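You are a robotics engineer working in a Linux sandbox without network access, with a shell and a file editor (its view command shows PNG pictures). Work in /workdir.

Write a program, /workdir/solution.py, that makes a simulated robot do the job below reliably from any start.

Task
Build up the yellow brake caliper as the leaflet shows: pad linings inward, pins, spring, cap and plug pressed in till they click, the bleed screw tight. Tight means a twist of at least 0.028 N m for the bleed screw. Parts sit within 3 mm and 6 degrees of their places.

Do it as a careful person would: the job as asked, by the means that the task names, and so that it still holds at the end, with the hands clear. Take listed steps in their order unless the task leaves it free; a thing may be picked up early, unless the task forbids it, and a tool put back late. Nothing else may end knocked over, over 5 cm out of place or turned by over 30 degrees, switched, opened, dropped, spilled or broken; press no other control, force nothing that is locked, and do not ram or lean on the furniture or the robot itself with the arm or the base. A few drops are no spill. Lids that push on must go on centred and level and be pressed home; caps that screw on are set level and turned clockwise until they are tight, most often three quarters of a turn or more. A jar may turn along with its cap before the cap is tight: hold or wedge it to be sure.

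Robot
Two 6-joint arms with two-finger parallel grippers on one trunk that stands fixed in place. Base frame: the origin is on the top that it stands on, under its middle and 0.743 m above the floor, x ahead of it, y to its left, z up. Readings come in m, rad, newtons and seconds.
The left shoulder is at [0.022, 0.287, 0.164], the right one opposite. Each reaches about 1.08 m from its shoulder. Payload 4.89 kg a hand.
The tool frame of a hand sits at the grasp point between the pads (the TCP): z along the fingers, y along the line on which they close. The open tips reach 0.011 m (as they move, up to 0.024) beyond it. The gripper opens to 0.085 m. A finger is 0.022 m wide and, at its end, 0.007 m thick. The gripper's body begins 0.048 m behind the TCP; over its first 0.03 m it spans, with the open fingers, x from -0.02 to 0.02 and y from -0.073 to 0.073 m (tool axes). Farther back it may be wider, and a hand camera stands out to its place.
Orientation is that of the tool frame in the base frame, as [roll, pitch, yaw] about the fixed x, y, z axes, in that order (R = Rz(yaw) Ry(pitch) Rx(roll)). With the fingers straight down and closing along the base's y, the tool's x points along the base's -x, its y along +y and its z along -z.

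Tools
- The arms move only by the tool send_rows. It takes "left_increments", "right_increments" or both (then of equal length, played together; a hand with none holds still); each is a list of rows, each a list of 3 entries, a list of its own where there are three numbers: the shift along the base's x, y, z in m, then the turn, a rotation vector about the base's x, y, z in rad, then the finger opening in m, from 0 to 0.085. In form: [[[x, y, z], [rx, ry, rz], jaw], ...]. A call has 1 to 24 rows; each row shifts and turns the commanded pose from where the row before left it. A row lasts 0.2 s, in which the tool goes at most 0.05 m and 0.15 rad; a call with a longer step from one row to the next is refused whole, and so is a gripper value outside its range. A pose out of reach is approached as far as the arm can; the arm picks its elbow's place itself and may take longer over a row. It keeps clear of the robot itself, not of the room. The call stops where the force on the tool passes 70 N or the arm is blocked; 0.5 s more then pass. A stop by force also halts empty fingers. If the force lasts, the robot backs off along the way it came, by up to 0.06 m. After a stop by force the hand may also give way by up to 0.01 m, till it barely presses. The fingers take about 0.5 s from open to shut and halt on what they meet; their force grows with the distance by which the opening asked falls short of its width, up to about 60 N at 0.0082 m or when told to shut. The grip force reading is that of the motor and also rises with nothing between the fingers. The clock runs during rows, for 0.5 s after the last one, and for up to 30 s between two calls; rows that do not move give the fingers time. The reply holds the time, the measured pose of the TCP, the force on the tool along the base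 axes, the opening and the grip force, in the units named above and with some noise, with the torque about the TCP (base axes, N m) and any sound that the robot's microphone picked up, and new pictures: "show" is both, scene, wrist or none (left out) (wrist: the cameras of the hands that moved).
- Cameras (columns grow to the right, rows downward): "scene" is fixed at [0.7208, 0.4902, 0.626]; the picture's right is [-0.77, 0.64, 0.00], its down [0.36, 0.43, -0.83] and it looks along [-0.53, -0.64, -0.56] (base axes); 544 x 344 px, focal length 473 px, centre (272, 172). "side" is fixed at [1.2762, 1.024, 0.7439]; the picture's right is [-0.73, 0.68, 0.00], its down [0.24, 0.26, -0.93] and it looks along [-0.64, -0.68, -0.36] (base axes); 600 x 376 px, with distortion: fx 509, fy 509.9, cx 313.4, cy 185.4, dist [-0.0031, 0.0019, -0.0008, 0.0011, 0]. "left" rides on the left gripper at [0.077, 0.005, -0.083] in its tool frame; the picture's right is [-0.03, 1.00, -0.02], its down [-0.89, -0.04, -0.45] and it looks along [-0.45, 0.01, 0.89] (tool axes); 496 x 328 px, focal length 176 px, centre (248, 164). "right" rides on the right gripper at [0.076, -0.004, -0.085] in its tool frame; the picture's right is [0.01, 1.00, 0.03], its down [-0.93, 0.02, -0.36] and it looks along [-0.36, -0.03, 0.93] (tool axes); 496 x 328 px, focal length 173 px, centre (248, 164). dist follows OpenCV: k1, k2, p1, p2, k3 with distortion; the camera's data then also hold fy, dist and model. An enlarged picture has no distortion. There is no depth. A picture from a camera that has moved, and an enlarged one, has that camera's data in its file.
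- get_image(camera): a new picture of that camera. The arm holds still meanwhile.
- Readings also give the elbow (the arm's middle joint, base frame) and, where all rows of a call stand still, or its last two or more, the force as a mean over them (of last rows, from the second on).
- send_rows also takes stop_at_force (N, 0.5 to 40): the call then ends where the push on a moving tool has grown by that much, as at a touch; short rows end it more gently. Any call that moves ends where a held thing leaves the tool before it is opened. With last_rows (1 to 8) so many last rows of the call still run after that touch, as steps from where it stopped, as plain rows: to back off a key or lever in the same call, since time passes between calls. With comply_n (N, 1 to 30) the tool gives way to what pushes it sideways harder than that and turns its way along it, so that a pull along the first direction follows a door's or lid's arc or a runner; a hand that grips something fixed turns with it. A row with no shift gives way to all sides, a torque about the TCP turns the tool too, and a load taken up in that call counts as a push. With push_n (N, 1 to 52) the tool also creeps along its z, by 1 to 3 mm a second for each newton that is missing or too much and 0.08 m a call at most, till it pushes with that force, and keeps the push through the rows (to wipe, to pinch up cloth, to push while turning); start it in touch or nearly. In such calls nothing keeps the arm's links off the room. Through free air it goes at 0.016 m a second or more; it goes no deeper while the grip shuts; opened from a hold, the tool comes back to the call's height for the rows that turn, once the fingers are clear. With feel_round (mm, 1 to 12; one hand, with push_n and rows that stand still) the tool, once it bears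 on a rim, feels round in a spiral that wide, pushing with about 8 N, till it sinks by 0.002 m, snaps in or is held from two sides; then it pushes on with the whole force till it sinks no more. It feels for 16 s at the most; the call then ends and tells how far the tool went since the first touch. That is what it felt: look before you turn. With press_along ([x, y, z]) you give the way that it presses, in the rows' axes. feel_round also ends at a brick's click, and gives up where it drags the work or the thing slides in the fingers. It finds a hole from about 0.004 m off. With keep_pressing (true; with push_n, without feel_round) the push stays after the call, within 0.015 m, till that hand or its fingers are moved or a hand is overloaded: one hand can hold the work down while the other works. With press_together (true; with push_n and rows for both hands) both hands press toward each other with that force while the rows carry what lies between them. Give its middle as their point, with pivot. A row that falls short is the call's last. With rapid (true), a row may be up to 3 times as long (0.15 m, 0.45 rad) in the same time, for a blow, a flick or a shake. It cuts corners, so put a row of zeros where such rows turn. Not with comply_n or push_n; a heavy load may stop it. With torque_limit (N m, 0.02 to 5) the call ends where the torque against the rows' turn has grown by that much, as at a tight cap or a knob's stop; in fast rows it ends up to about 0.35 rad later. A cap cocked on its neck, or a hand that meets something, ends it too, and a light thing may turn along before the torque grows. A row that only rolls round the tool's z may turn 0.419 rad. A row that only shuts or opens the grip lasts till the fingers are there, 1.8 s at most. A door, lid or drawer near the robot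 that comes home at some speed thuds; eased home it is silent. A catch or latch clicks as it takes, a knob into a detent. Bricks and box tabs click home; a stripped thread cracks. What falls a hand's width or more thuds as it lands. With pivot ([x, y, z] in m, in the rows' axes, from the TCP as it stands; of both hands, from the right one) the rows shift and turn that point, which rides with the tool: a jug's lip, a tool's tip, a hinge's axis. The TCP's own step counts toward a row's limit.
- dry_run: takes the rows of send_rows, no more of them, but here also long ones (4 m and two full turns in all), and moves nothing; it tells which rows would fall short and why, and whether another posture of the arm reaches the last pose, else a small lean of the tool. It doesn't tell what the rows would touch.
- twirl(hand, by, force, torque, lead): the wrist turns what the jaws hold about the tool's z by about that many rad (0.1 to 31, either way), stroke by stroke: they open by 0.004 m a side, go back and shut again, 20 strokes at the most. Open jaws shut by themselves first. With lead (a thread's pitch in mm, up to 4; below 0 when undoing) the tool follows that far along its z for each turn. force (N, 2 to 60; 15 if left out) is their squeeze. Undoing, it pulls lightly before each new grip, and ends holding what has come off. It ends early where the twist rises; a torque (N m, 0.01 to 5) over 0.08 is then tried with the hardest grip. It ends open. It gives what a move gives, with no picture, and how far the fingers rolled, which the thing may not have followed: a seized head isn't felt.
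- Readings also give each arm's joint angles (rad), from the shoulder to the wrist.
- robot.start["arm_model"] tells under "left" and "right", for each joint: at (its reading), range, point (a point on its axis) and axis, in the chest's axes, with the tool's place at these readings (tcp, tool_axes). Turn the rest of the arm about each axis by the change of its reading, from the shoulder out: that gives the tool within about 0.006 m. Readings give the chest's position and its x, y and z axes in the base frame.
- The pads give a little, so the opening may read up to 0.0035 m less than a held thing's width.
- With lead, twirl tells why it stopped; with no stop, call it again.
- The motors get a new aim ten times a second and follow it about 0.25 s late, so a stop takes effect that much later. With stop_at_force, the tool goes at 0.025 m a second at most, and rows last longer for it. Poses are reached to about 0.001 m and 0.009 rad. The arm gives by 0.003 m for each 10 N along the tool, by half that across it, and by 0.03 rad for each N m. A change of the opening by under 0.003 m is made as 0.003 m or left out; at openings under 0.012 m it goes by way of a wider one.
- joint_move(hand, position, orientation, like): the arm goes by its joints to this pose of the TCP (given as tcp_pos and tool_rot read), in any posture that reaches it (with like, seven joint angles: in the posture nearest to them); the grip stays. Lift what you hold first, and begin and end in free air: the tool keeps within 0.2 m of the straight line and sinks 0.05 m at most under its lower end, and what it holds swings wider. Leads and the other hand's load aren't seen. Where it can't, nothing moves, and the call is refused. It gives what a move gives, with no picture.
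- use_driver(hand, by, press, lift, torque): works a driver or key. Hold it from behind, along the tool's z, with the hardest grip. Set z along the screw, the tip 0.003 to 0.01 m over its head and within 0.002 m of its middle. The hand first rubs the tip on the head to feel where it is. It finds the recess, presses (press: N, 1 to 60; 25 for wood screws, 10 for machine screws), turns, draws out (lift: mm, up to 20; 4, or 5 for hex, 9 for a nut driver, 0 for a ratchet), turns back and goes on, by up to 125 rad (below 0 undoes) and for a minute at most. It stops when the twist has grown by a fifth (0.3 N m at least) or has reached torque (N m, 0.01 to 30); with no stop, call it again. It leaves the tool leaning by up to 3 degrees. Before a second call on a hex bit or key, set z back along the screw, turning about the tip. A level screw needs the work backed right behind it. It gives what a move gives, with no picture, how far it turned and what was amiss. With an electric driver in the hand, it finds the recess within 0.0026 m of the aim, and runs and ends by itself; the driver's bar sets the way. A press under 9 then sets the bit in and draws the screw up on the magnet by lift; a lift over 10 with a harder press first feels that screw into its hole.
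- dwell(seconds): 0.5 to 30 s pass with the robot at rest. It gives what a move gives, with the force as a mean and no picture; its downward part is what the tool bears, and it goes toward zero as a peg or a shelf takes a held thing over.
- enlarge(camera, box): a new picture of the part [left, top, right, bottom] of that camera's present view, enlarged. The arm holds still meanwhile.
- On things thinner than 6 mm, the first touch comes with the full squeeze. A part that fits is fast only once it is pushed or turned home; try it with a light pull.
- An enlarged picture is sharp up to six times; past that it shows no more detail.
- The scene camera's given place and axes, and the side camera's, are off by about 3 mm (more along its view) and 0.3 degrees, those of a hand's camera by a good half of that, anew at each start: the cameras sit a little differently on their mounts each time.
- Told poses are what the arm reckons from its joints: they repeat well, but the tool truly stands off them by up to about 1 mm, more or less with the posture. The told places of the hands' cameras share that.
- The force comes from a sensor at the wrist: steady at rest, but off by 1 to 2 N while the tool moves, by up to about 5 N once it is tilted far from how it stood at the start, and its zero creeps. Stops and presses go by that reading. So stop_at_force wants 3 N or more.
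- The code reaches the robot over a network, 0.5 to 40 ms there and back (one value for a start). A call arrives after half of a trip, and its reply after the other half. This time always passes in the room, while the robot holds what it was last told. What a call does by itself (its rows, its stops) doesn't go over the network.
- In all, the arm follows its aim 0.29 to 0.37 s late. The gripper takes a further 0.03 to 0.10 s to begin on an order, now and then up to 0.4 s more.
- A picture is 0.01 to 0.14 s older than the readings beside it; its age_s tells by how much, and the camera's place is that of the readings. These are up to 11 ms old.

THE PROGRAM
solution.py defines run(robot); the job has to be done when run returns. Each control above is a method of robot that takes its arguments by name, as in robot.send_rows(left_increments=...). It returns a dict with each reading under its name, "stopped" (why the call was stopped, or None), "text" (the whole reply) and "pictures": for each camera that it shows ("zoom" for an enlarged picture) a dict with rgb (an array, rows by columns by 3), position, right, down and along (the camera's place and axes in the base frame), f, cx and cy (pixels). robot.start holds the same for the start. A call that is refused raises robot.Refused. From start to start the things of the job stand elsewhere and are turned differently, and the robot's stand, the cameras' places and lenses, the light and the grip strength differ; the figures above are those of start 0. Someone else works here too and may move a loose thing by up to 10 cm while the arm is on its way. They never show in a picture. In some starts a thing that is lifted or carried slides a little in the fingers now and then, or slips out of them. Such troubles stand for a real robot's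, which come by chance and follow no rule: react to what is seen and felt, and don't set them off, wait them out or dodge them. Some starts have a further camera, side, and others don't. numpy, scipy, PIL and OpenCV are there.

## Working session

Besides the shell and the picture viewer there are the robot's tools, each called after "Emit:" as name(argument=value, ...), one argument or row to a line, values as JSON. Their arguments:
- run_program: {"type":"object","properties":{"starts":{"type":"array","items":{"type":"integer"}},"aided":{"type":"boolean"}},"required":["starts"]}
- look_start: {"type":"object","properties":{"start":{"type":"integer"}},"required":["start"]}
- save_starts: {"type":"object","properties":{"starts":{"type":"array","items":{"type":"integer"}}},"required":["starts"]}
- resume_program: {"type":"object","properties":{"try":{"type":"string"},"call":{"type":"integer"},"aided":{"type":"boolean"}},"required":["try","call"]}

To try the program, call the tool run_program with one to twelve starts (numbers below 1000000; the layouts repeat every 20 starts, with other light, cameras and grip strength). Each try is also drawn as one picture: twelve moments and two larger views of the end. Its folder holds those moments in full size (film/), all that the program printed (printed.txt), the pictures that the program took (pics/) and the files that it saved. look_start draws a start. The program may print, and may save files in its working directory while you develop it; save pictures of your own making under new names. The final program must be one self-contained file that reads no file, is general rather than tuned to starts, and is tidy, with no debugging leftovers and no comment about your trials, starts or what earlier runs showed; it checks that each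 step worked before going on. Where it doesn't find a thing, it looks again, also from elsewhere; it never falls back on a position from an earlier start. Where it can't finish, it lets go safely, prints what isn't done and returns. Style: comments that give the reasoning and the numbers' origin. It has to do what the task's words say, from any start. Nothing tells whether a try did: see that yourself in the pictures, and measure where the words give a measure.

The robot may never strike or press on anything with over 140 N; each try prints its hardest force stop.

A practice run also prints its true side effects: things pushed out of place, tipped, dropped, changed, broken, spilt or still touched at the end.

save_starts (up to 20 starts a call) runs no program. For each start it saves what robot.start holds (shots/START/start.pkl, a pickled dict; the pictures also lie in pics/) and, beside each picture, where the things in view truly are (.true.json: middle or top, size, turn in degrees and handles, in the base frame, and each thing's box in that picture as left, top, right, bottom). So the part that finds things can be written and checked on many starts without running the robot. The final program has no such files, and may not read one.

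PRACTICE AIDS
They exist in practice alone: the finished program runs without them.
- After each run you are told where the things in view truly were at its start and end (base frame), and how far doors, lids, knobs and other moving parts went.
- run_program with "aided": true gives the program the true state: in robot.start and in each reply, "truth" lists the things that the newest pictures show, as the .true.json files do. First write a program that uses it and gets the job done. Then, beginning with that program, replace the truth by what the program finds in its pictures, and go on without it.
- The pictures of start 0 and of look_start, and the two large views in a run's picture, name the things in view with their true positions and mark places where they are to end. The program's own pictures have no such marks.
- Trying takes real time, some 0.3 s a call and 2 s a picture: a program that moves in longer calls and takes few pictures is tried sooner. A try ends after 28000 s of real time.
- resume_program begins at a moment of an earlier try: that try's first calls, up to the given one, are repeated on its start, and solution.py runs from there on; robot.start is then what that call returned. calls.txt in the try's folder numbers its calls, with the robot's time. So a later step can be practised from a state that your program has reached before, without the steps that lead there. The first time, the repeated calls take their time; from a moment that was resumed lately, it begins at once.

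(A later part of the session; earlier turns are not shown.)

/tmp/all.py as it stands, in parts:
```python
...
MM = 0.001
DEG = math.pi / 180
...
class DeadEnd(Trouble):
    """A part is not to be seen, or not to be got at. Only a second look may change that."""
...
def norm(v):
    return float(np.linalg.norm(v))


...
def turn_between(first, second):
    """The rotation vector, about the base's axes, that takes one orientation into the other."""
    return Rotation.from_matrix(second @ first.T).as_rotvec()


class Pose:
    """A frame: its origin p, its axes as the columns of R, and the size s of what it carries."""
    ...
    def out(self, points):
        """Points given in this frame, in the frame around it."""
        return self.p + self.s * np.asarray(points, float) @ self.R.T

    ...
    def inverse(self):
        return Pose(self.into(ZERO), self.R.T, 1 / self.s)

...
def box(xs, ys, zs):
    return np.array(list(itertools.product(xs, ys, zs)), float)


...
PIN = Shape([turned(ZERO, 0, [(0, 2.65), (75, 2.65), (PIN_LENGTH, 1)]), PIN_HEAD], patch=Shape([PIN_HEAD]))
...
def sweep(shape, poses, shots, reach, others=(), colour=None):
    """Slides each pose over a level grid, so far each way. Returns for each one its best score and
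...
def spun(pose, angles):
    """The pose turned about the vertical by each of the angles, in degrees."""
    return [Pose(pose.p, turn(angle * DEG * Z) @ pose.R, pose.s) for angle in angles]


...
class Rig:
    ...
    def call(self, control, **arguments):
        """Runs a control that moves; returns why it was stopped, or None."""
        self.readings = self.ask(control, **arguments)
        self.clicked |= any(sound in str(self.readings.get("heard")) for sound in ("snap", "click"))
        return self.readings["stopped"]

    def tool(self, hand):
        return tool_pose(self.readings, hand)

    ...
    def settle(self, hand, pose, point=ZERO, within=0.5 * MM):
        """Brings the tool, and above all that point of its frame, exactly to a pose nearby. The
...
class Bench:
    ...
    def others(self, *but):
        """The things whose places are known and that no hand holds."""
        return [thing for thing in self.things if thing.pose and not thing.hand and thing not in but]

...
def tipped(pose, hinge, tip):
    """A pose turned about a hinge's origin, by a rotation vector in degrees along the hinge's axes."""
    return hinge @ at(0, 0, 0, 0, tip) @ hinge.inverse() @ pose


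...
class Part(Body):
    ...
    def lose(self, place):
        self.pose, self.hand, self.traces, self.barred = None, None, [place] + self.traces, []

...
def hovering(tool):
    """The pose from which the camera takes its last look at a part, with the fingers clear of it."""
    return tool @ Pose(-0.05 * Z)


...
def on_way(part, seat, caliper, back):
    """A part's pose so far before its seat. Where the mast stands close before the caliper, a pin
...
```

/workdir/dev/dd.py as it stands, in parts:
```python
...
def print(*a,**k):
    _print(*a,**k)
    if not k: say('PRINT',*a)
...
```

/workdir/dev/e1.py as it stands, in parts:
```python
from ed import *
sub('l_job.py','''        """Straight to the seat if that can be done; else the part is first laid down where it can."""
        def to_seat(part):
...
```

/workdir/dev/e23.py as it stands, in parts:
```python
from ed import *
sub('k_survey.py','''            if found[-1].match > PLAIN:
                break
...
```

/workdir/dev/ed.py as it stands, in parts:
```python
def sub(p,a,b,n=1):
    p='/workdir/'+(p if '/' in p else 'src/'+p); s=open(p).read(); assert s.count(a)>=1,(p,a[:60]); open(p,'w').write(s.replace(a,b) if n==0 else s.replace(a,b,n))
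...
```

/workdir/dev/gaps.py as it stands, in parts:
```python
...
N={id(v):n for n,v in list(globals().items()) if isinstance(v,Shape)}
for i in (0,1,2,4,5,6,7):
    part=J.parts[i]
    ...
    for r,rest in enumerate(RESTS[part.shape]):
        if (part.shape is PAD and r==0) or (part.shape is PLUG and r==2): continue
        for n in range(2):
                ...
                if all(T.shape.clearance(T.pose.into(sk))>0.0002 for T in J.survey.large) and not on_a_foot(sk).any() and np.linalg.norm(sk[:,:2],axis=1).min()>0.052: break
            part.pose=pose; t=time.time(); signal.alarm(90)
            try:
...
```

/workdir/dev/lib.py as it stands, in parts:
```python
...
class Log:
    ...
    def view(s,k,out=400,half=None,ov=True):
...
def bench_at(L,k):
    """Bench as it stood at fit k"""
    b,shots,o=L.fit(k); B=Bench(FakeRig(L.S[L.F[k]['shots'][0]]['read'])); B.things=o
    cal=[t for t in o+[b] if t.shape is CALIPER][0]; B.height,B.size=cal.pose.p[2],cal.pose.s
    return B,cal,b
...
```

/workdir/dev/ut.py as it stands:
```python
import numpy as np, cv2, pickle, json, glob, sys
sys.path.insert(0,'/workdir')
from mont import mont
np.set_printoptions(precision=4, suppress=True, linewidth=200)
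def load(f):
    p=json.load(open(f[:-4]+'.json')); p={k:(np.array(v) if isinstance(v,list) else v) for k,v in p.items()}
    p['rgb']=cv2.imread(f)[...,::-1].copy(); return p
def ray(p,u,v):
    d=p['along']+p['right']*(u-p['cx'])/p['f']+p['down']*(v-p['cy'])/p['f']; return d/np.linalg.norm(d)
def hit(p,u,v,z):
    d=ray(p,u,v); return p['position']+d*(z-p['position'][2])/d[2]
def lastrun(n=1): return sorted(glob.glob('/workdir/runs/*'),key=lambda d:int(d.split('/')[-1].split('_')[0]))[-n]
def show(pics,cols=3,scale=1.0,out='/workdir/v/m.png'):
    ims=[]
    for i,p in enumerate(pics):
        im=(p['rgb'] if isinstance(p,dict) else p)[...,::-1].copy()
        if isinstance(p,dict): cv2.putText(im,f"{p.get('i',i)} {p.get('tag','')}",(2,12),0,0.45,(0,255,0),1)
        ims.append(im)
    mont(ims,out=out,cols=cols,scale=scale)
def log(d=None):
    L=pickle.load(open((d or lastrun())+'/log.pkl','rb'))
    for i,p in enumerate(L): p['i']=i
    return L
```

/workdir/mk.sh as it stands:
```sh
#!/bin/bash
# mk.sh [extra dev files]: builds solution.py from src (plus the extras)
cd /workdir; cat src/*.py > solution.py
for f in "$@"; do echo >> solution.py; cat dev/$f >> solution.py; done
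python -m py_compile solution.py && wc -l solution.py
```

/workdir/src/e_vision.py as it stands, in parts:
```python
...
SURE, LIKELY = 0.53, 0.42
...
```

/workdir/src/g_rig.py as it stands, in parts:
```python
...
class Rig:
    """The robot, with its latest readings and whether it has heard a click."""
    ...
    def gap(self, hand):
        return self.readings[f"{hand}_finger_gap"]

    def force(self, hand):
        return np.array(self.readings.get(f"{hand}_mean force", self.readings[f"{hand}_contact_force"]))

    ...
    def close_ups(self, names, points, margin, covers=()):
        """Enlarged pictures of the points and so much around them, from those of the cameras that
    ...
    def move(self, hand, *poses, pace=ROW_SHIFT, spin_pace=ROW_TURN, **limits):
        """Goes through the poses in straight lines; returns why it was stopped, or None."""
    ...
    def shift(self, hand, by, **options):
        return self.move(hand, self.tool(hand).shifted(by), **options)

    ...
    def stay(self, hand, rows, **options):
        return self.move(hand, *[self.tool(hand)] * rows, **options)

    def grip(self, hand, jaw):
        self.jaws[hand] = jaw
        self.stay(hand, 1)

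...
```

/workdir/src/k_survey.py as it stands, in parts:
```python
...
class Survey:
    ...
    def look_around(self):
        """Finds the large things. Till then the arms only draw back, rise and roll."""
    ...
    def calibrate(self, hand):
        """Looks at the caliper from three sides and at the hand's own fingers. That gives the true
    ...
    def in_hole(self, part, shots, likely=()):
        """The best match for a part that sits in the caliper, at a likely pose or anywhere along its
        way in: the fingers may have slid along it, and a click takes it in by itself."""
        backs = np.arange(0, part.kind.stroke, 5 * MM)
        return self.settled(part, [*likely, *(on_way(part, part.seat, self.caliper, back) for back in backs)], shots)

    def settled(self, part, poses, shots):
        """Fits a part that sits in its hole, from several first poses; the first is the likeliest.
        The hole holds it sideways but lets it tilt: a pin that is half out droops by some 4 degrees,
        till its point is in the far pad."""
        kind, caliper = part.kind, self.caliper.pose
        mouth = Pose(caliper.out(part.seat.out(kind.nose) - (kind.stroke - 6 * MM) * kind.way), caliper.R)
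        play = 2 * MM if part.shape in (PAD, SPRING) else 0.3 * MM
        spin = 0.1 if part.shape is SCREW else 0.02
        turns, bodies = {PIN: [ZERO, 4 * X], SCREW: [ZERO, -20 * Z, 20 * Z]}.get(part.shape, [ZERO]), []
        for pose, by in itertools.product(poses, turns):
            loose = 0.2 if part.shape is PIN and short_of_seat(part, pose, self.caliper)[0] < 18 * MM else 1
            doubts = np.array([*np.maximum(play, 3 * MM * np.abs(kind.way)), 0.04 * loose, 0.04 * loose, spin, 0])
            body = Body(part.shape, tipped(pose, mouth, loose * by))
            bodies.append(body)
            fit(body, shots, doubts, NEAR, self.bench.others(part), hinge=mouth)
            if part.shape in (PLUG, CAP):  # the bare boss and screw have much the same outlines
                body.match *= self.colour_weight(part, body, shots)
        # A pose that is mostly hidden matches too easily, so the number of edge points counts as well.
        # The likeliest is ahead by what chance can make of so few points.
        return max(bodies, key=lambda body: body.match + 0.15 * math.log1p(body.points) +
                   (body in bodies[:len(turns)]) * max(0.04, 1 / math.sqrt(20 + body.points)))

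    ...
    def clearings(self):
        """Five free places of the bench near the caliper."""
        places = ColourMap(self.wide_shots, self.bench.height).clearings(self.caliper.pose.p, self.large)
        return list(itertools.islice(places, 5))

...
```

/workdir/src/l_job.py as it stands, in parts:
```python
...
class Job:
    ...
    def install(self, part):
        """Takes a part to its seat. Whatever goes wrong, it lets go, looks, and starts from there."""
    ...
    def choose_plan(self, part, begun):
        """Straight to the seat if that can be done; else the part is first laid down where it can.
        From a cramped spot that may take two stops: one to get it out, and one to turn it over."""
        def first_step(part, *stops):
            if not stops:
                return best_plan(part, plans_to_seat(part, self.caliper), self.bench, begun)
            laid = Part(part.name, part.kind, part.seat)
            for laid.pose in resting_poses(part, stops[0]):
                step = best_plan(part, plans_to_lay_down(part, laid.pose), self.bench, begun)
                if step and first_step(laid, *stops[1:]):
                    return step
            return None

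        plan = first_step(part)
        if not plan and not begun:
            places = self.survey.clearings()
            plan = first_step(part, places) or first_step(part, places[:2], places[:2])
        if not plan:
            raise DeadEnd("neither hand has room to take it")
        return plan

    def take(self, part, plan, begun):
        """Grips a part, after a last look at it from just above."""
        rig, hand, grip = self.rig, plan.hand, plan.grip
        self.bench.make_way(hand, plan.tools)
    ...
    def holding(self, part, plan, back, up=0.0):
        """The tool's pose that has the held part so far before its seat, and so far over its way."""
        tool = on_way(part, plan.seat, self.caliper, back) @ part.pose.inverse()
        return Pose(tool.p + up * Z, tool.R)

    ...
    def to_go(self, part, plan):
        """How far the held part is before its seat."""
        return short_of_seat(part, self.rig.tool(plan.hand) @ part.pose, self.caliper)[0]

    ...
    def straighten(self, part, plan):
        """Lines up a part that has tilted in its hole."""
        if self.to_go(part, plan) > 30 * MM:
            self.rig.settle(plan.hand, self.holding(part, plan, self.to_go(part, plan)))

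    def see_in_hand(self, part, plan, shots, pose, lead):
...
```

View /workdir/v/m.png

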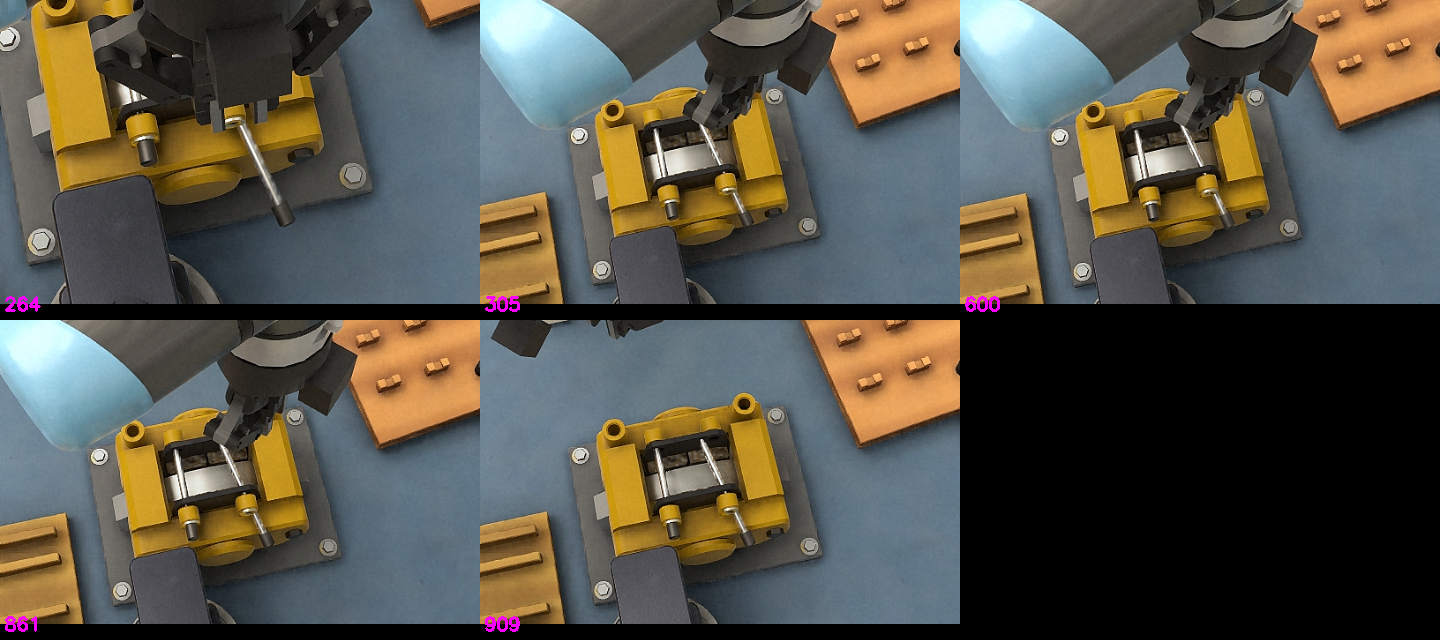

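```bash
cd /workdir && grep -n "^def sweep" -A48 src/f_search.py; grep -n "LIKELY, \|^LIKELY\|PLAIN =" src/[a-f]*.py | head; grep -n "^def spun" -A5 src/*.py; grep -n "^def doubt" -A6 src/*.py; grep -n "def settle" -A16 src/g_rig.py
```

```text
210:def sweep(shape, poses, shots, reach, others=(), colour=None):
211-    """Slides each pose over a level grid, so far each way. Returns for each one its best score and
212-    place, the best first."""
213-    step = grid_step(shape)
214-    line = step * np.arange(-round(reach / step), round(reach / step) + 1)
215-    results = []
216-    for pose in poses:
217-        shifts = box(line, line, [0])
218-        for twin in (other for other in others if other.shape is shape):
219-            apart = pose.out(shape.middle) + shifts - twin.pose.out(shape.middle)
220-            shifts = shifts[np.linalg.norm(apart, axis=1) > 0.02]
221-        weights = np.ones(len(shifts))
222-        if colour and len(shifts):
223-            points = face_points(shape, pose, shots[0], others)
224-            weights = 1 + sample(colour_field(shots[0], colour), shots[0].project(points + shifts[:, None])).sum(1)
225-            likeliest = np.argsort(-weights)[:400]
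226-            shifts, weights = shifts[likeliest], weights[likeliest]
227-        scores = np.zeros(len(shifts))
228-        for shot in shots:
229-            scale = shot.scale(pose.out(shape.middle))
230-            points, _, normals = outline(Body(shape, pose), shot, others, scale * shape.radius / 7)
231-            if len(points):
232-                field = edge_field(shot, 2 ** (round(2 * math.log2(max(0.5, 0.5 * step * scale))) / 2))
233-                twice = np.column_stack([normals[:, 0] ** 2 - normals[:, 1] ** 2, 2 * normals.prod(1)])
234-                scores += np.einsum("spk,pk->s", sample(field, shot.project(points + shifts[:, None])), twice)
235-        if len(shifts):
236-            results.append(((scores * weights).max(), pose.shifted(shifts[(scores * weights).argmax()])))
237-    return sorted(results, key=lambda result: -result[0])
238-
239-
240-def spun(pose, angles):
241-    """The pose turned about the vertical by each of the angles, in degrees."""
242-    return [Pose(pose.p, turn(angle * DEG * Z) @ pose.R, pose.s) for angle in angles]
243-
244-
245-def match_among(shape, poses, shots, reach, doubts, others=(), colour=None):
246-    """The body that fits the shots best, out of those found by sliding the poses so far."""
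247-    bodies = [Body(shape, pose) for _, pose in sweep(shape, poses, shots, reach, others, colour)[:4]]
248-    for body in bodies:
249-        fit(body, shots, doubts, grid_step(shape) * np.array([2, 1.5, 1, 0.7, 0.4]), others)
250-    return max(bodies, key=lambda body: body.match, default=Body(shape, None))
251-
252-
253-def calibrated_fit(body, shots, doubts, others):
254-    """A fit that solves the mounting errors of the shots' cameras as well, if it comes out well.
255-    One that is off by more than a fit reaches is brought near by a search in its picture alone."""
256-    before = {shot.camera: shot.camera.error for shot in shots}
257-    fit(body, shots, doubts, 2 * NEAR, others, calibrate=True)
258-    for shot in shots:
src/e_vision.py:223:PLAIN = 0.62  # the same for the best of the many poses that are tried for a loose part
src/f_search.py:240:def spun(pose, angles):
src/f_search.py-241-    """The pose turned about the vertical by each of the angles, in degrees."""
src/f_search.py-242-    return [Pose(pose.p, turn(angle * DEG * Z) @ pose.R, pose.s) for angle in angles]
src/f_search.py-243-
src/f_search.py-244-
src/f_search.py-245-def match_among(shape, poses, shots, reach, doubts, others=(), colour=None):
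src/e_vision.py:114:def doubt(shift=0.0, rise=0.0, lean=0.0, yaw=0.0, size=0.0):
src/e_vision.py-115-    """How far a pose may be off before a fit: x, y, z, the turns about them, and the size."""
src/e_vision.py-116-    return np.array([shift, shift, rise, lean, lean, yaw, size])
src/e_vision.py-117-
src/e_vision.py-118-
src/e_vision.py-119-def outline(body, shot, others=(), spacing=3.0):
src/e_vision.py-120-    """The body's visible edge points: in space, in the picture, and the edges' normals there."""
131:    def settle(self, hand, pose, point=ZERO, within=0.5 * MM):
132-        """Brings the tool, and above all that point of its frame, exactly to a pose nearby. The
133-        joints stick and slip by about 1 mm, so each round makes up only a part of the miss."""
134-        for share in (1, 0.7, 0.6, 0.6, 0.5, 0.5, 0.5):
135-            now = self.tool(hand)
136-            miss, spin = pose.out(point) - now.out(point), turn_between(now.R, pose.R)
137-            if norm(miss) < within and norm(spin) < 0.008:
138-                break
139-            axes = turn(share * spin) @ now.R
140-            stopped = self.move(hand, Pose(now.out(point) + share * miss - axes @ point, axes), pace=0.015)
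141-            if stopped:
142-                raise Trouble(stopped)
143-
144-
```

```bash
cd /workdir/dev && grep -h "MEASURE.*pin" ../runs/06[0-4]*/trace.txt | grep -v fast | sed 's/.*pin *//' | tr -d '[]' | awk '{printf "%s/%s/%s  ", $2,$1,$4}'; echo; cat > e3.py <<'EOF'
from ed import *
sub('k_survey.py','''        backs = np.arange(0, part.kind.stroke, 5 * MM)
        return self.settled(part, [*likely, *(on_way(part, part.seat, self.caliper, back) for back in backs)], shots)
''','''        poses = [on_way(part, part.seat, self.caliper, back) for back in np.arange(0, part.kind.stroke, 5 * MM)]
        best = self.settled(part, [*likely, *poses], shots)
        if part.shape is PIN and best.match < SURE:  # short of the far pad, its play lets it cock by 12 degrees
            cocked = [tipped(pose, self.mouth(part), by)
                      for pose in poses[3:] for by in box(range(0, 13, 3), [0], range(-12, 13, 3))]
            ranked = sweep(PIN, cocked, shots, 0, self.bench.others(part))
            rival = self.settled(part, [pose for _, pose in ranked[:6]] or poses, shots)
            best = rival if rival.match > max(LIKELY, best.match + 0.1) else best
        return best

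    def mouth(self, part):
        """The place in a part's hole about which it tilts."""
        kind, caliper = part.kind, self.caliper.pose
        return Pose(caliper.out(part.seat.out(kind.nose) - (kind.stroke - 6 * MM) * kind.way), caliper.R)
''')
sub('k_survey.py','''        kind, caliper = part.kind, self.caliper.pose
        mouth = Pose(caliper.out(part.seat.out(kind.nose) - (kind.stroke - 6 * MM) * kind.way), caliper.R)
        play =''','''        kind, mouth = part.kind, self.mouth(part)
        play =''')
sub('l_job.py','''        """Lines up a part that has tilted in its hole."""
        if self.to_go(part, plan) > 30 * MM:
            self.rig.settle(plan.hand, self.holding(part, plan, self.to_go(part, plan)))
''','''        """Lines up a part that has tilted in its hole: one that is far out, or a pin that is cocked."""
        lined_up = self.holding(part, plan, self.to_go(part, plan))
        cocked = part.shape is PIN and norm(turn_between(self.rig.tool(plan.hand).R, lined_up.R)) > 6 * DEG
        if cocked or self.to_go(part, plan) > 30 * MM:
            self.rig.settle(plan.hand, lined_up)
''')
sub('l_job.py','''        plan = first_step(part)
        if not plan and not begun:
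            places = self.survey.clearings()
            plan = first_step(part, places) or first_step(part, places[:2], places[:2])
        if not plan:
            raise DeadEnd("neither hand has room to take it")
        return plan
''','''        plan = first_step(part)
        if plan:
            return plan
        places = [] if begun else self.survey.clearings()
        # A round part that stands on its head can be reached for from any side.
        for part.pose in spun(part.pose, part.kind.spins if part.pose.lean > 170 * DEG else [0]):
            plan = first_step(part, places) or first_step(part, places[:2], places[:2])
            if plan:
                return plan
        raise DeadEnd("neither hand has room to take it")
''')
EOF
python e3.py && cat > res1.py <<'EOF'
_run2=run
def run(robot):
    pics={}
    for c in ('scene','left','right','side'):
        pics[c]=robot.get_image(camera=c)['pictures'][c]
    robot.start['pictures']=pics
    _run2(robot)
def _build(self):
    self.survey.look_around()
    for p in self.parts[:3]:
        p.pose=self.caliper.pose@p.seat; self.done.append(p)
    self.survey.calibrate('left')
    for p in self.parts[:3]: p.pose=self.caliper.pose@p.seat
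    self.parts[3].lose(np.array([0.06,-0.08,0.09]))
    for part in self.parts[3:4]:
        self.install(part); self.done.append(part)
Job.build=_build
DEAD_ENDS=1
EOF
cd .. && grep -n "LIKELY" src/e_vision.py | head -3; python dev/lint.py; awk 'length>120' src/*.py; ./mk.sh debug.py res1.py
```

```text
-14.3/-0.2/0.1  -48.8/-0.1/5.8  -11.3/-0.2/0.6  -51.9/-0.2/5.7  -49.7/0.2/4.7  -18./-0.1/0.5  -36.5/0.1/0.4  -38./0.5/0.3  -48.6/0.8/5.7  -54./0.2/4.8  -32.9/-0./0.3  -38./0.4/0.5  -38./-0.1/0.3  -55.2/-0.3/5.4  -31.8/-0.2/0.1  -48.7/0.7/5.4  -14.9/-0.1/0.2  -47.9/-0.9/5.7  -10./-0.2/0.1  -59.6/1.3/5.6  -34.2/0.4/1.2  -10.3/-0.4/0.5  -38.3/0.3/1.2  -46.1/0./1.3  -49.1/-0.4/5.6  -18.7/-0.2/0.2  -48.2/-0.5/5.5  -50./0.3/6.1  -32.3/-0.3/0.8  -53.9/1./5.5  -32.6/0.4/0.4  -47.6/-1./5.1  -14.8/-0.3/0.5  -48.9/0.4/5.7  -10.7/-0.3/0.1  -48.2/-0.2/5.7  -50.4/-1./5.2  -17.7/-0.1/0.1  
222:SURE, LIKELY = 0.53, 0.42
undefined []
unused [] []
2489 solution.py
```

Emit:
resume_program(
  try="071_start426",
  call=235,
)

```text
start 426: the program ran to its end; ended at 657 s after 325 calls; force stops 0; side effects: none; picture: runs/072_start426/film.png
truly, at the start (base frame, m): caliper pad middle [0.054, 0.135, 0.044], turned 90.0 degrees; caliper pad middle [0.123, 0.135, 0.044], turned 90.0 degrees; pad pin middle [0.221, -0.234, 0.025], turned -83.0 degrees; pad pin middle [0.227, -0.283, 0.025], turned -83.0 degrees; pad spring middle [0.194, 0.23, 0.006], turned -93.0 degrees; bleed screw middle [0.284, -0.326, 0.017], turned -40.0 degrees; dust cap middle [0.198, -0.328, 0.02], turned -157.0 degrees; inlet plug middle [0.29, -0.376, 0.015], turned -92.0 degrees; leaflet middle [0.44, -0.158, 0.129], turned -90.0 degrees
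truly, at the end (base frame, m): caliper pad middle [0.154, -0.053, 0.064], turned -91.0 degrees; caliper pad middle [0.116, -0.052, 0.063], turned 90.0 degrees; pad pin middle [0.129, -0.028, 0.092], turned -91.0 degrees; pad pin middle [0.11, -0.076, 0.089], turned 86.0 degrees; pad spring middle [0.194, 0.23, 0.006], turned -93.0 degrees; bleed screw middle [0.284, -0.328, 0.017], turned -39.0 degrees; dust cap middle [0.199, -0.329, 0.02], turned -158.0 degrees; inlet plug middle [0.29, -0.377, 0.015], turned -92.0 degrees
second pin: it was not found
Stopped: the second pin could not be put in. Not fitted: second pin, spring, bleed screw, inlet plug, dust cap
real 749 s, cpu 141, 141 pictures, 211 MB
```

```bash
cd /workdir/dev && cat > t426.py <<'EOF'
from lib import *
import time
L=Log('072_start426')
groups={}
for i,f in enumerate(L.F):
    if f['caller']=='settled': groups.setdefault(tuple(f['shots']),[]).append(i)
R=[]
for g,ks in groups.items():
    k=max(ks,key=lambda k:L.F[k]['match']); B,cal,b=bench_at(L,k)
    q=cal.pose.inverse()@b.pose
    print(g,len(ks),k,k-ks[0],round(L.F[k]['match'],2),(q.p*1000).round(1),(np.arcsin(q.R[:,0])/DEG).round(1))
    if len(R)<6: R+=L.view(k,480,half=0.06)
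R=R[:6]
while len(R)%3: R.append(R[0]*0)
cv2.imwrite('/workdir/v/m.png',np.vstack([np.hstack(R[i:i+3]) for i in range(0,len(R),3)])[...,::-1])
EOF
python t426.py
```

```text
(31, 32) 44 83 43 0.28 [ 28.  -57.3  89.7] [-11.2  73.3  12.3]
(47, 48, 49) 44 179 35 0.36 [ 27.1 -56.2  90.4] [-9.3 75.9 10.6]
```

View /workdir/v/m.png

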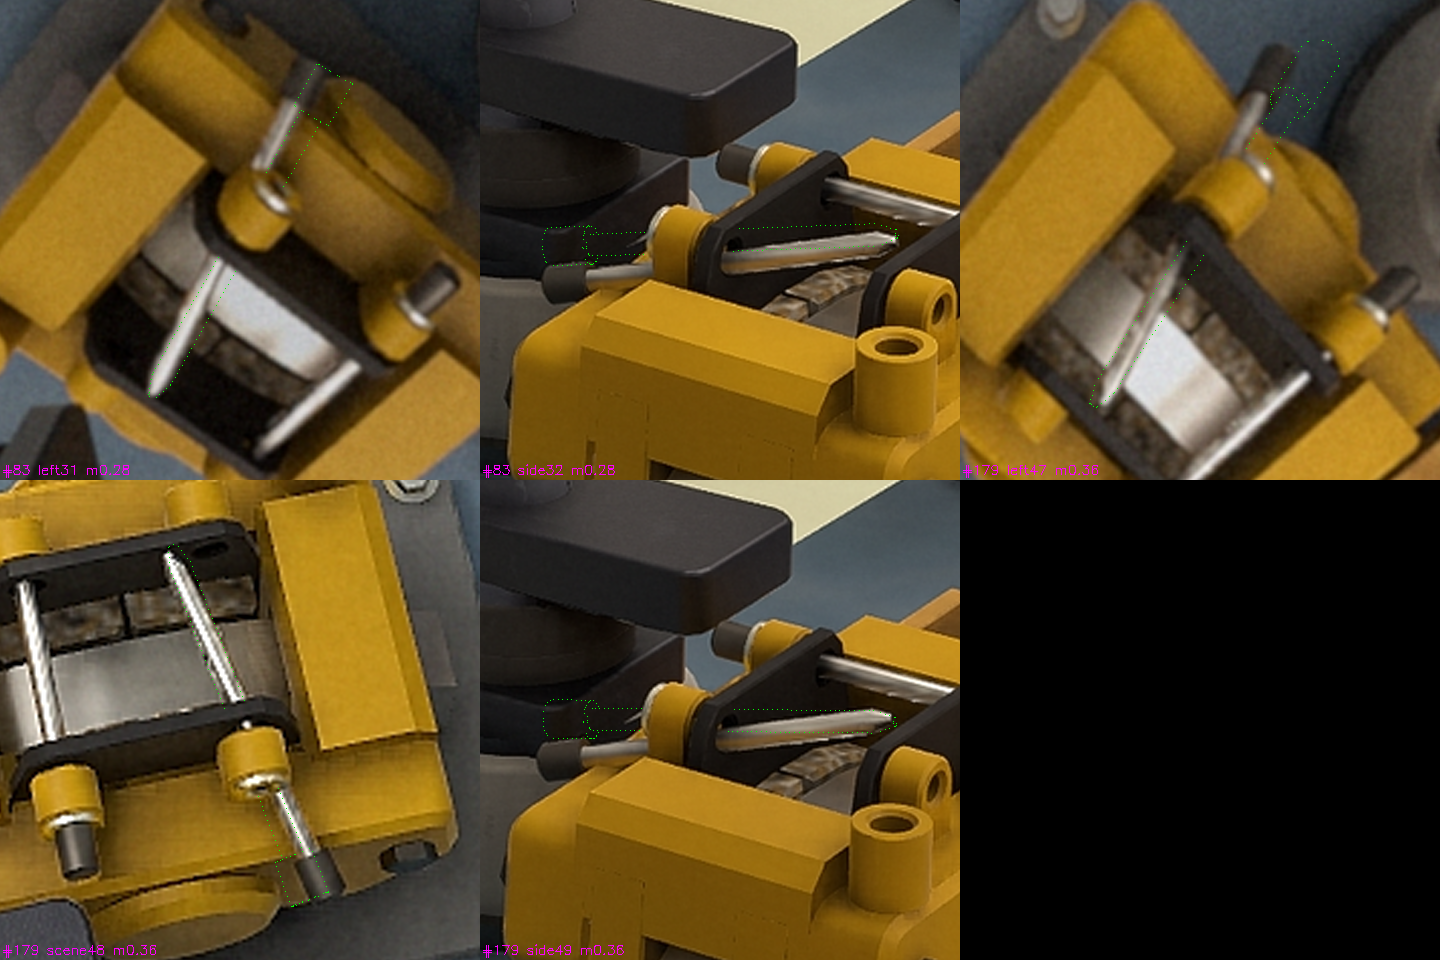

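```bash
cd /workdir && sed -n '/def force/,/def shot/p' src/g_rig.py | head -50; grep -n "def ease" -A12 src/g_rig.py; cat > dev/res2.py <<'EOF'
def run(robot):
    robot.start['pictures']={c:robot.get_image(camera=c)['pictures'][c] for c in ('scene','left','right','side')}
    rig=Rig(robot); h='left'; rig.jaws[h]=0; P=np.array([[0.095,-0.076,0.092]]); ims=[]
    def note(t):
        print(t,(rig.tool(h).p*1000).round(1),np.round(rig.readings[h+'_contact_force'],1),np.round(rig.readings[h+'_torque'],2),round(rig.gap(h)*1000,1))
        s=rig.close_ups(['side'],P,0.035)[0]; im=cv2.resize(np.asarray(s.rgb,np.uint8),(480,300)); cv2.putText(im,t,(4,290),0,0.6,(255,0,255),2); ims.append(im)
    note('slid')
    tool=rig.tool(h); aside=tool.R[:,1]*np.sign(tool.R[:,1]@tool.p)
    rig.shift(h,5*MM*aside); note('aside')
    rig.shift(h,-5*MM*aside); note('back')
    rig.grip(h,0.015); note('open')
    rig.move(h,hovering(rig.tool(h)),pace=0.015); note('up')
    rig.stay(h,20); note('later')
    cv2.imwrite('seq.png',np.vstack([np.hstack(ims[:3]),np.hstack(ims[3:])])[...,::-1])
EOF
./mk.sh res2.py
```

```text
    def force(self, hand):
        return np.array(self.readings.get(f"{hand}_mean force", self.readings[f"{hand}_contact_force"]))

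    def tare(self, hand):
        self.stay(hand, 2)
        self.tares[hand] = self.force(hand)

    def load(self, hand):
        """The force that has come onto the tool since it was last tared."""
        return self.force(hand) - self.tares[hand]

    def twist(self, hand):
        """The torque that resists a clockwise roll. One reading is off by up to 0.03 N m, hence five."""
        torques = []
        for _ in range(5):
            self.call("dwell", seconds=0.5)
            torques.append(self.readings[f"{hand}_torque"])
        return -np.mean(torques, 0) @ self.tool(hand).R[:, 2]

    def shot(self, name):
116:    def ease(self, hand):
117-        """Takes the load off the tool, a little less each time than the arm is said to give."""
118-        for _ in range(6):
119-            load, along = self.load(hand), self.tool(hand).R[:, 2]
120-            if norm(load) < 5:
121-                break
122-            self.shift(hand, GIVE * (0.7 * load + 0.3 * (load @ along) * along))
123-
124-    def stay(self, hand, rows, **options):
125-        return self.move(hand, *[self.tool(hand)] * rows, **options)
126-
127-    def grip(self, hand, jaw):
128-        self.jaws[hand] = jaw
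2419 solution.py
```

Emit:
resume_program(
  try="071_start426",
  call=228,
)

```text
start 426: the program ran to its end; ended at 257 s after 15 calls; force stops 0; side effects: none; picture: runs/073_start426/film.png
truly, at the start (base frame, m): caliper pad middle [0.054, 0.135, 0.044], turned 90.0 degrees; caliper pad middle [0.123, 0.135, 0.044], turned 90.0 degrees; pad pin middle [0.221, -0.234, 0.025], turned -83.0 degrees; pad pin middle [0.227, -0.283, 0.025], turned -83.0 degrees; pad spring middle [0.194, 0.23, 0.006], turned -93.0 degrees; bleed screw middle [0.284, -0.326, 0.017], turned -40.0 degrees; dust cap middle [0.198, -0.328, 0.02], turned -157.0 degrees; inlet plug middle [0.29, -0.376, 0.015], turned -92.0 degrees; leaflet middle [0.44, -0.158, 0.129], turned -90.0 degrees
truly, at the end (base frame, m): caliper pad middle [0.154, -0.053, 0.064], turned -91.0 degrees; caliper pad middle [0.115, -0.052, 0.064], turned 89.0 degrees; pad pin middle [0.129, -0.028, 0.092], turned -91.0 degrees; pad pin middle [0.077, -0.075, 0.09], turned -89.0 degrees; pad spring middle [0.194, 0.23, 0.006], turned -93.0 degrees; bleed screw middle [0.284, -0.328, 0.017], turned -39.0 degrees; dust cap middle [0.199, -0.329, 0.02], turned -158.0 degrees; inlet plug middle [0.29, -0.377, 0.015], turned -92.0 degrees; pad rack middle [0.088, 0.134, 0.008], turned -90.0 degrees; small parts block middle [0.236, -0.309, 0.009], turned -83.0 degrees; leaflet middle [0.44, -0.158, 0.129], turned -90.0 degrees
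slid [ 81.1 -75.1 108.9] [ 0.8  0.2 -1.2] [-0.04  0.15  0.02] 5.5
aside [ 81.  -75.9 108.9] [ 0.9 13.6  2.9] [0.27 0.09 0.15] 5.5
back [ 81.2 -74.8 108.8] [ 1.3 -0.3 -0.5] [0.02 0.2  0.01] 5.5
open [ 81.2 -74.8 108.8] [ 1.2 -0.1 -0.2] [0.   0.18 0.02] 14.8
up [ 92.  -75.  157.8] [ 0.4 -0.5 -1.1] [ 0.06  0.1  -0.03] 14.8
later [ 91.9 -75.  157.6] [ 0.5 -0.8 -1.2] [ 0.1   0.11 -0.04] 14.8
```

```bash
cd /workdir && python - <<'EOF'
s=open('dev/res2.py').read()
a=s.index("    note('slid')"); b=s.index("    cv2.imwrite")
s=s[:a]+"""    rig.jaws[h]=0.015; note('open')
    for i in range(3): rig.call('dwell',seconds=0.5); note('wait%d'%i)
    rig.move(h,hovering(rig.tool(h)),pace=0.015); note('up')
    rig.stay(h,20); note('later')
"""+s[b:]
open('dev/res2.py','w').write(s)
EOF
./mk.sh res2.py
```

```text
2416 solution.py
```

Emit:
resume_program(
  try="071_start426",
  call=231,
)

```text
start 426: the program ran to its end; ended at 260 s after 15 calls; force stops 0; side effects: none; picture: runs/074_start426/film.png
truly, at the start (base frame, m): caliper pad middle [0.054, 0.135, 0.044], turned 90.0 degrees; caliper pad middle [0.123, 0.135, 0.044], turned 90.0 degrees; pad pin middle [0.221, -0.234, 0.025], turned -83.0 degrees; pad pin middle [0.227, -0.283, 0.025], turned -83.0 degrees; pad spring middle [0.194, 0.23, 0.006], turned -93.0 degrees; bleed screw middle [0.284, -0.326, 0.017], turned -40.0 degrees; dust cap middle [0.198, -0.328, 0.02], turned -157.0 degrees; inlet plug middle [0.29, -0.376, 0.015], turned -92.0 degrees; leaflet middle [0.44, -0.158, 0.129], turned -90.0 degrees
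truly, at the end (base frame, m): caliper pad middle [0.154, -0.053, 0.064], turned -91.0 degrees; caliper pad middle [0.116, -0.052, 0.063], turned 90.0 degrees; pad pin middle [0.129, -0.028, 0.092], turned -91.0 degrees; pad pin middle [0.096, -0.08, 0.084], turned 86.0 degrees; pad spring middle [0.194, 0.23, 0.006], turned -93.0 degrees; bleed screw middle [0.284, -0.328, 0.017], turned -39.0 degrees; dust cap middle [0.199, -0.329, 0.02], turned -158.0 degrees; inlet plug middle [0.29, -0.377, 0.015], turned -92.0 degrees; pad rack middle [0.088, 0.134, 0.008], turned -90.0 degrees; small parts block middle [0.236, -0.309, 0.009], turned -83.0 degrees; leaflet middle [0.44, -0.158, 0.129], turned -90.0 degrees
open [ 81.2 -75.2 109.3] [-0.2 -1.6  0.4] [ 0.12  0.04 -0.01] 15.2
wait0 [ 81.2 -74.8 109.4] [ 0.8  0.1 -0.5] [-0.07  0.16  0.01] 14.8
wait1 [ 81.4 -75.3 109.1] [ 1.2 -0.6  0.1] [ 0.03  0.17 -0.01] 14.8
wait2 [ 81.2 -75.  109.5] [ 0.2 -0.7 -0.1] [0.05 0.06 0.  ] 14.8
up [ 92.3 -74.5 157.7] [ 1.  -0.9 -1.5] [ 0.1   0.19 -0.03] 14.8
later [ 92.3 -74.5 157.7] [ 1.  -1.  -1.8] [ 0.12  0.2  -0.04] 14.8
```

View /workdir/runs/074_start426/seq.png

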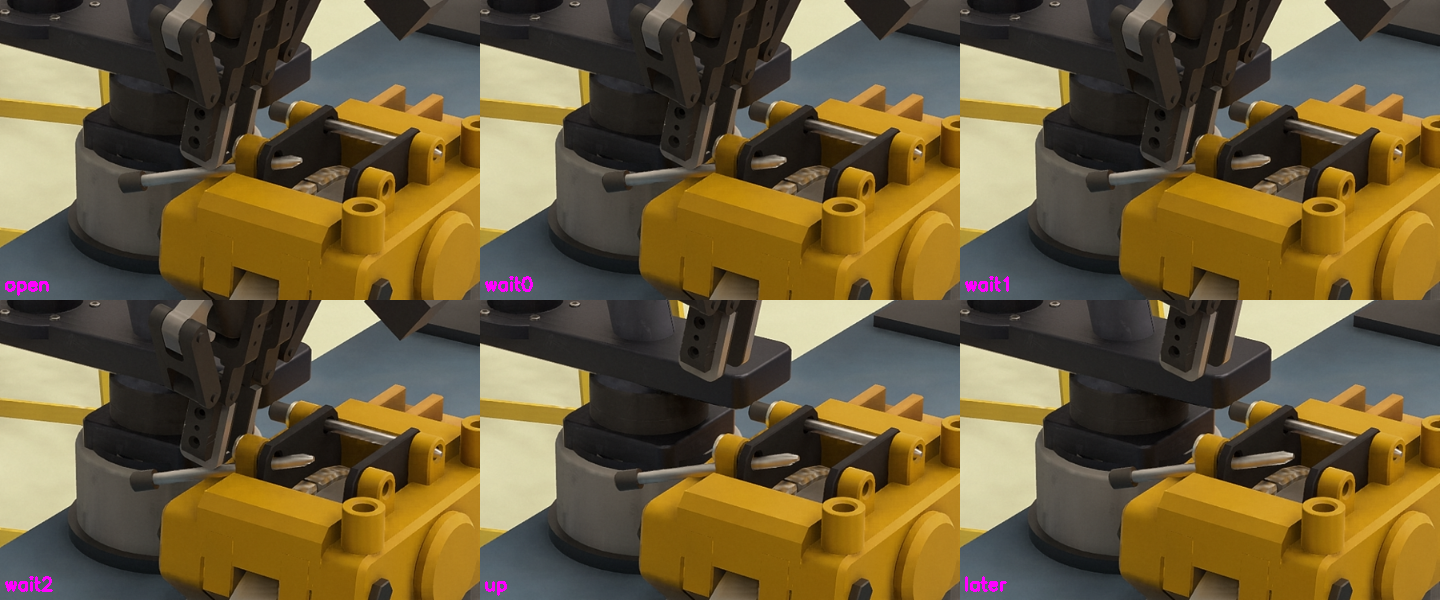

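View /workdir/runs/073_start426/seq.png

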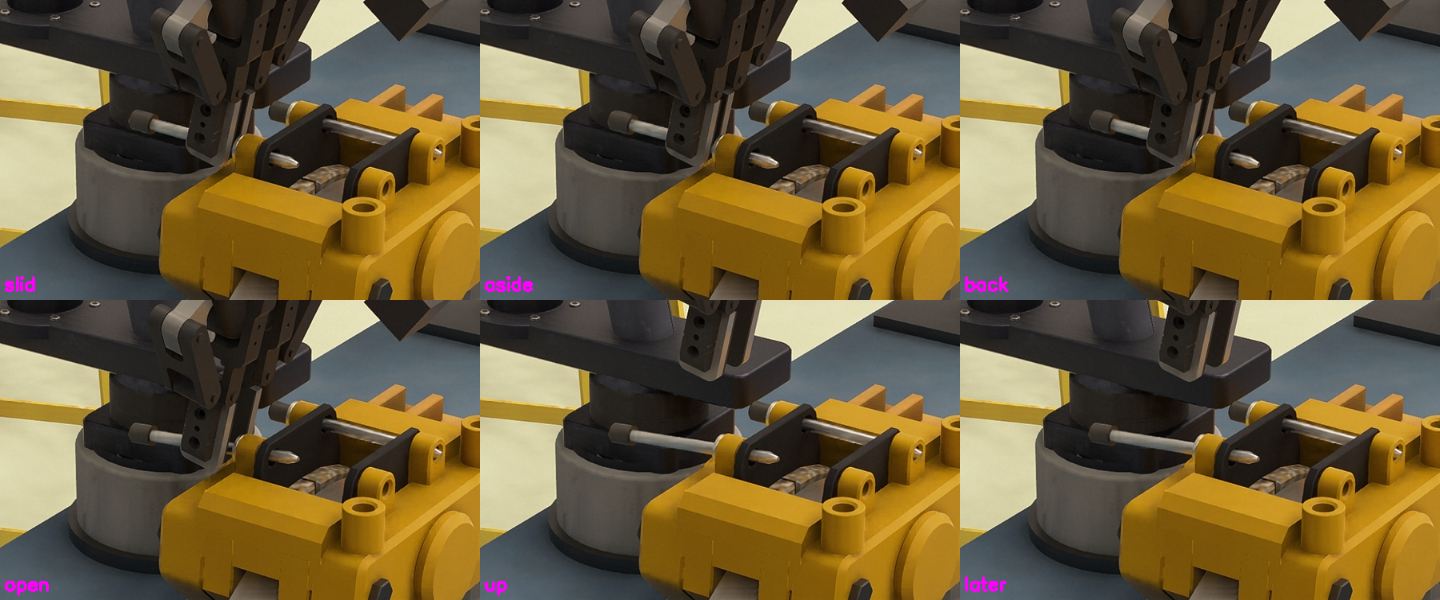

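```bash
cd /workdir && cp src_bak14/k_survey.py src/k_survey.py && cd dev && cat > e4.py <<'EOF'
from ed import *
sub('l_job.py','''        """Lines up a part that has tilted in its hole: one that is far out, or a pin that is cocked."""
        lined_up = self.holding(part, plan, self.to_go(part, plan))
        cocked = part.shape is PIN and norm(turn_between(self.rig.tool(plan.hand).R, lined_up.R)) > 6 * DEG
        if cocked or self.to_go(part, plan) > 30 * MM:
            self.rig.settle(plan.hand, lined_up)
''','''        """Lines up a part that has tilted in its hole."""
        if self.to_go(part, plan) > 30 * MM:
            self.rig.settle(plan.hand, self.holding(part, plan, self.to_go(part, plan)))
''')
EOF
python e4.py; cd ..; diff -r src src_bak14; ./mk.sh; cd dev; sed -e 's/for i in (0,1,2,4,5,6,7):/for i in (6,7):/' -e 's/if (part.shape is PAD and r==0) or (part.shape is PLUG and r==2): continue/if rest.lean<3: continue/' -e 's/signal.alarm(90)/signal.alarm(120)/' gaps.py > gaps2.py; (for s in 348 358 360 362 364 365; do echo 064_start$s; done | timeout 560 xargs -P2 -I{} sh -c 'python gaps2.py {} > /tmp/gaps2_{}.txt 2>&1'; cat /tmp/gaps2_064*.txt | cut -c10-)
```

```text
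diff -r src/l_job.py src_bak14/l_job.py
100,104c100,101
<         if plan:
<             return plan
<         places = [] if begun else self.survey.clearings()
<         # A round part that stands on its head can be reached for from any side.
<         for part.pose in spun(part.pose, part.kind.spins if part.pose.lean > 170 * DEG else [0]):
---
>         if not plan and not begun:
>             places = self.survey.clearings()
106,108c103,105
<             if plan:
<                 return plan
<         raise DeadEnd("neither hand has room to take it")
---
>         if not plan:
>             raise DeadEnd("neither hand has room to take it")
>         return plan
2391 solution.py
348 inlet_plug 1 DEAD 102s block [0.513, 0.114, 0.019] -93 [150, 101, 1, 312]
348 inlet_plug 1 DEAD 82s bench [0.466, 0.267, -0.0] -22 [294, 64, 26, 393]
348 dust_cap 2 rest 20s block [0.577, 0.041, 0.019] 98 [87, 158, 1, 303]
348 dust_cap 2 rest 28s block [0.596, 0.101, 0.019] -94 [146, 169, 1, 358]
358 inlet_plug 1 rest 1s bench [0.507, 0.067, -0.007] 144 [110, 83, 10, 386]
358 inlet_plug 1 rest 1s block [0.508, 0.244, 0.011] 45 [291, 86, 1, 565]
358 dust_cap 2 rest 13s bench [0.632, 0.066, -0.007] -68 [119, 195, 23, 367]
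358 dust_cap 2 rest 1s block [0.6, 0.176, 0.011] -18 [230, 159, 1, 484]
360 inlet_plug 1 rest 6s block [0.155, 0.16, 0.016] -43 [106, 190, 1, 343]
360 inlet_plug 1 rest 2s block [0.193, 0.209, 0.016] 61 [155, 220, 1, 391]
360 dust_cap 2 rest 8s block [0.194, 0.193, 0.016] -143 [141, 222, 1, 376]
360 dust_cap 2 DEAD 76s bench [0.088, -0.063, -0.002] 15 [1, 132, 111, 121]
362 inlet_plug 1 rest 2s block [0.493, 0.17, 0.014] -180 [215, 206, 2, 334]
362 inlet_plug 1 rest 5s bench [0.418, -0.021, -0.004] 94 [25, 135, 70, 227]
362 dust_cap 2 DEAD 71s bench [0.501, -0.034, -0.004] 104 [11, 211, 13, 198]
362 dust_cap 2 rest 8s block [0.481, 0.039, 0.014] -15 [86, 201, 2, 239]
364 inlet_plug 1 rest 32s bench [-0.013, 0.282, -0.004] 56 [224, 146, 7, 456]
364 inlet_plug 1 rest 1s block [0.079, 0.263, 0.015] 105 [201, 226, 1, 450]
364 dust_cap 2 rest 2s block [0.079, 0.189, 0.015] 55 [129, 206, 1, 380]
364 dust_cap 2 rest 2s bench [0.165, 0.068, -0.004] 140 [2, 233, 70, 271]
365 inlet_plug 1 rest 24s bench [0.487, 0.009, -0.005] -121 [26, 100, 35, 345]
365 inlet_plug 1 rest 14s bench [0.427, 0.141, -0.005] -126 [152, 19, 14, 463]
365 dust_cap 2 rest 32s bench [0.559, 0.039, -0.005] -111 [62, 157, 10, 388]
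365 dust_cap 2 rest 43s bench [0.521, 0.001, -0.005] -129 [23, 132, 45, 346]
```

```bash
cd /workdir && ./mk.sh && python dev/lint.py; awk 'length>120' solution.py; grep -nE "open\(|pickle|imwrite|truth|development|print\(|start [0-9]|trial" solution.py; cp solution.py dev/final075.txt; rm -rf src_bak12; cp -r src src_bak15; sed -n 1,32p solution.py
```

```text
2391 solution.py
undefined []
unused [] []
2016:                print(f"{part.name}: {trouble}")
2390:        print(f"Stopped: {trouble}. Not fitted:", ", ".join(part.name for part in job.parts[len(job.done):]))
"""Builds up the yellow brake caliper: pads, pins, spring, bleed screw, inlet plug, dust cap."""
import collections
import contextlib
import copy
import functools
import itertools
import math

import cv2
import numpy as np
from scipy.spatial import ConvexHull, cKDTree
from scipy.spatial.distance import cdist
from scipy.spatial.transform import Rotation

MM = 0.001
DEG = math.pi / 180
X, Y, Z = np.eye(3)
ZERO = np.zeros(3)
HANDS = ("left", "right")
OTHER = {"left": "right", "right": "left"}


class Trouble(Exception):
    """A step did not work out as it should; the text says what was seen or felt."""


class OutOfReach(Trouble):
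    """An arm cannot get to where it is wanted. Nothing has been touched."""


class Misjudged(Trouble):
    """A part sits otherwise than it seemed to. Its pose has been put right by what was felt."""
```

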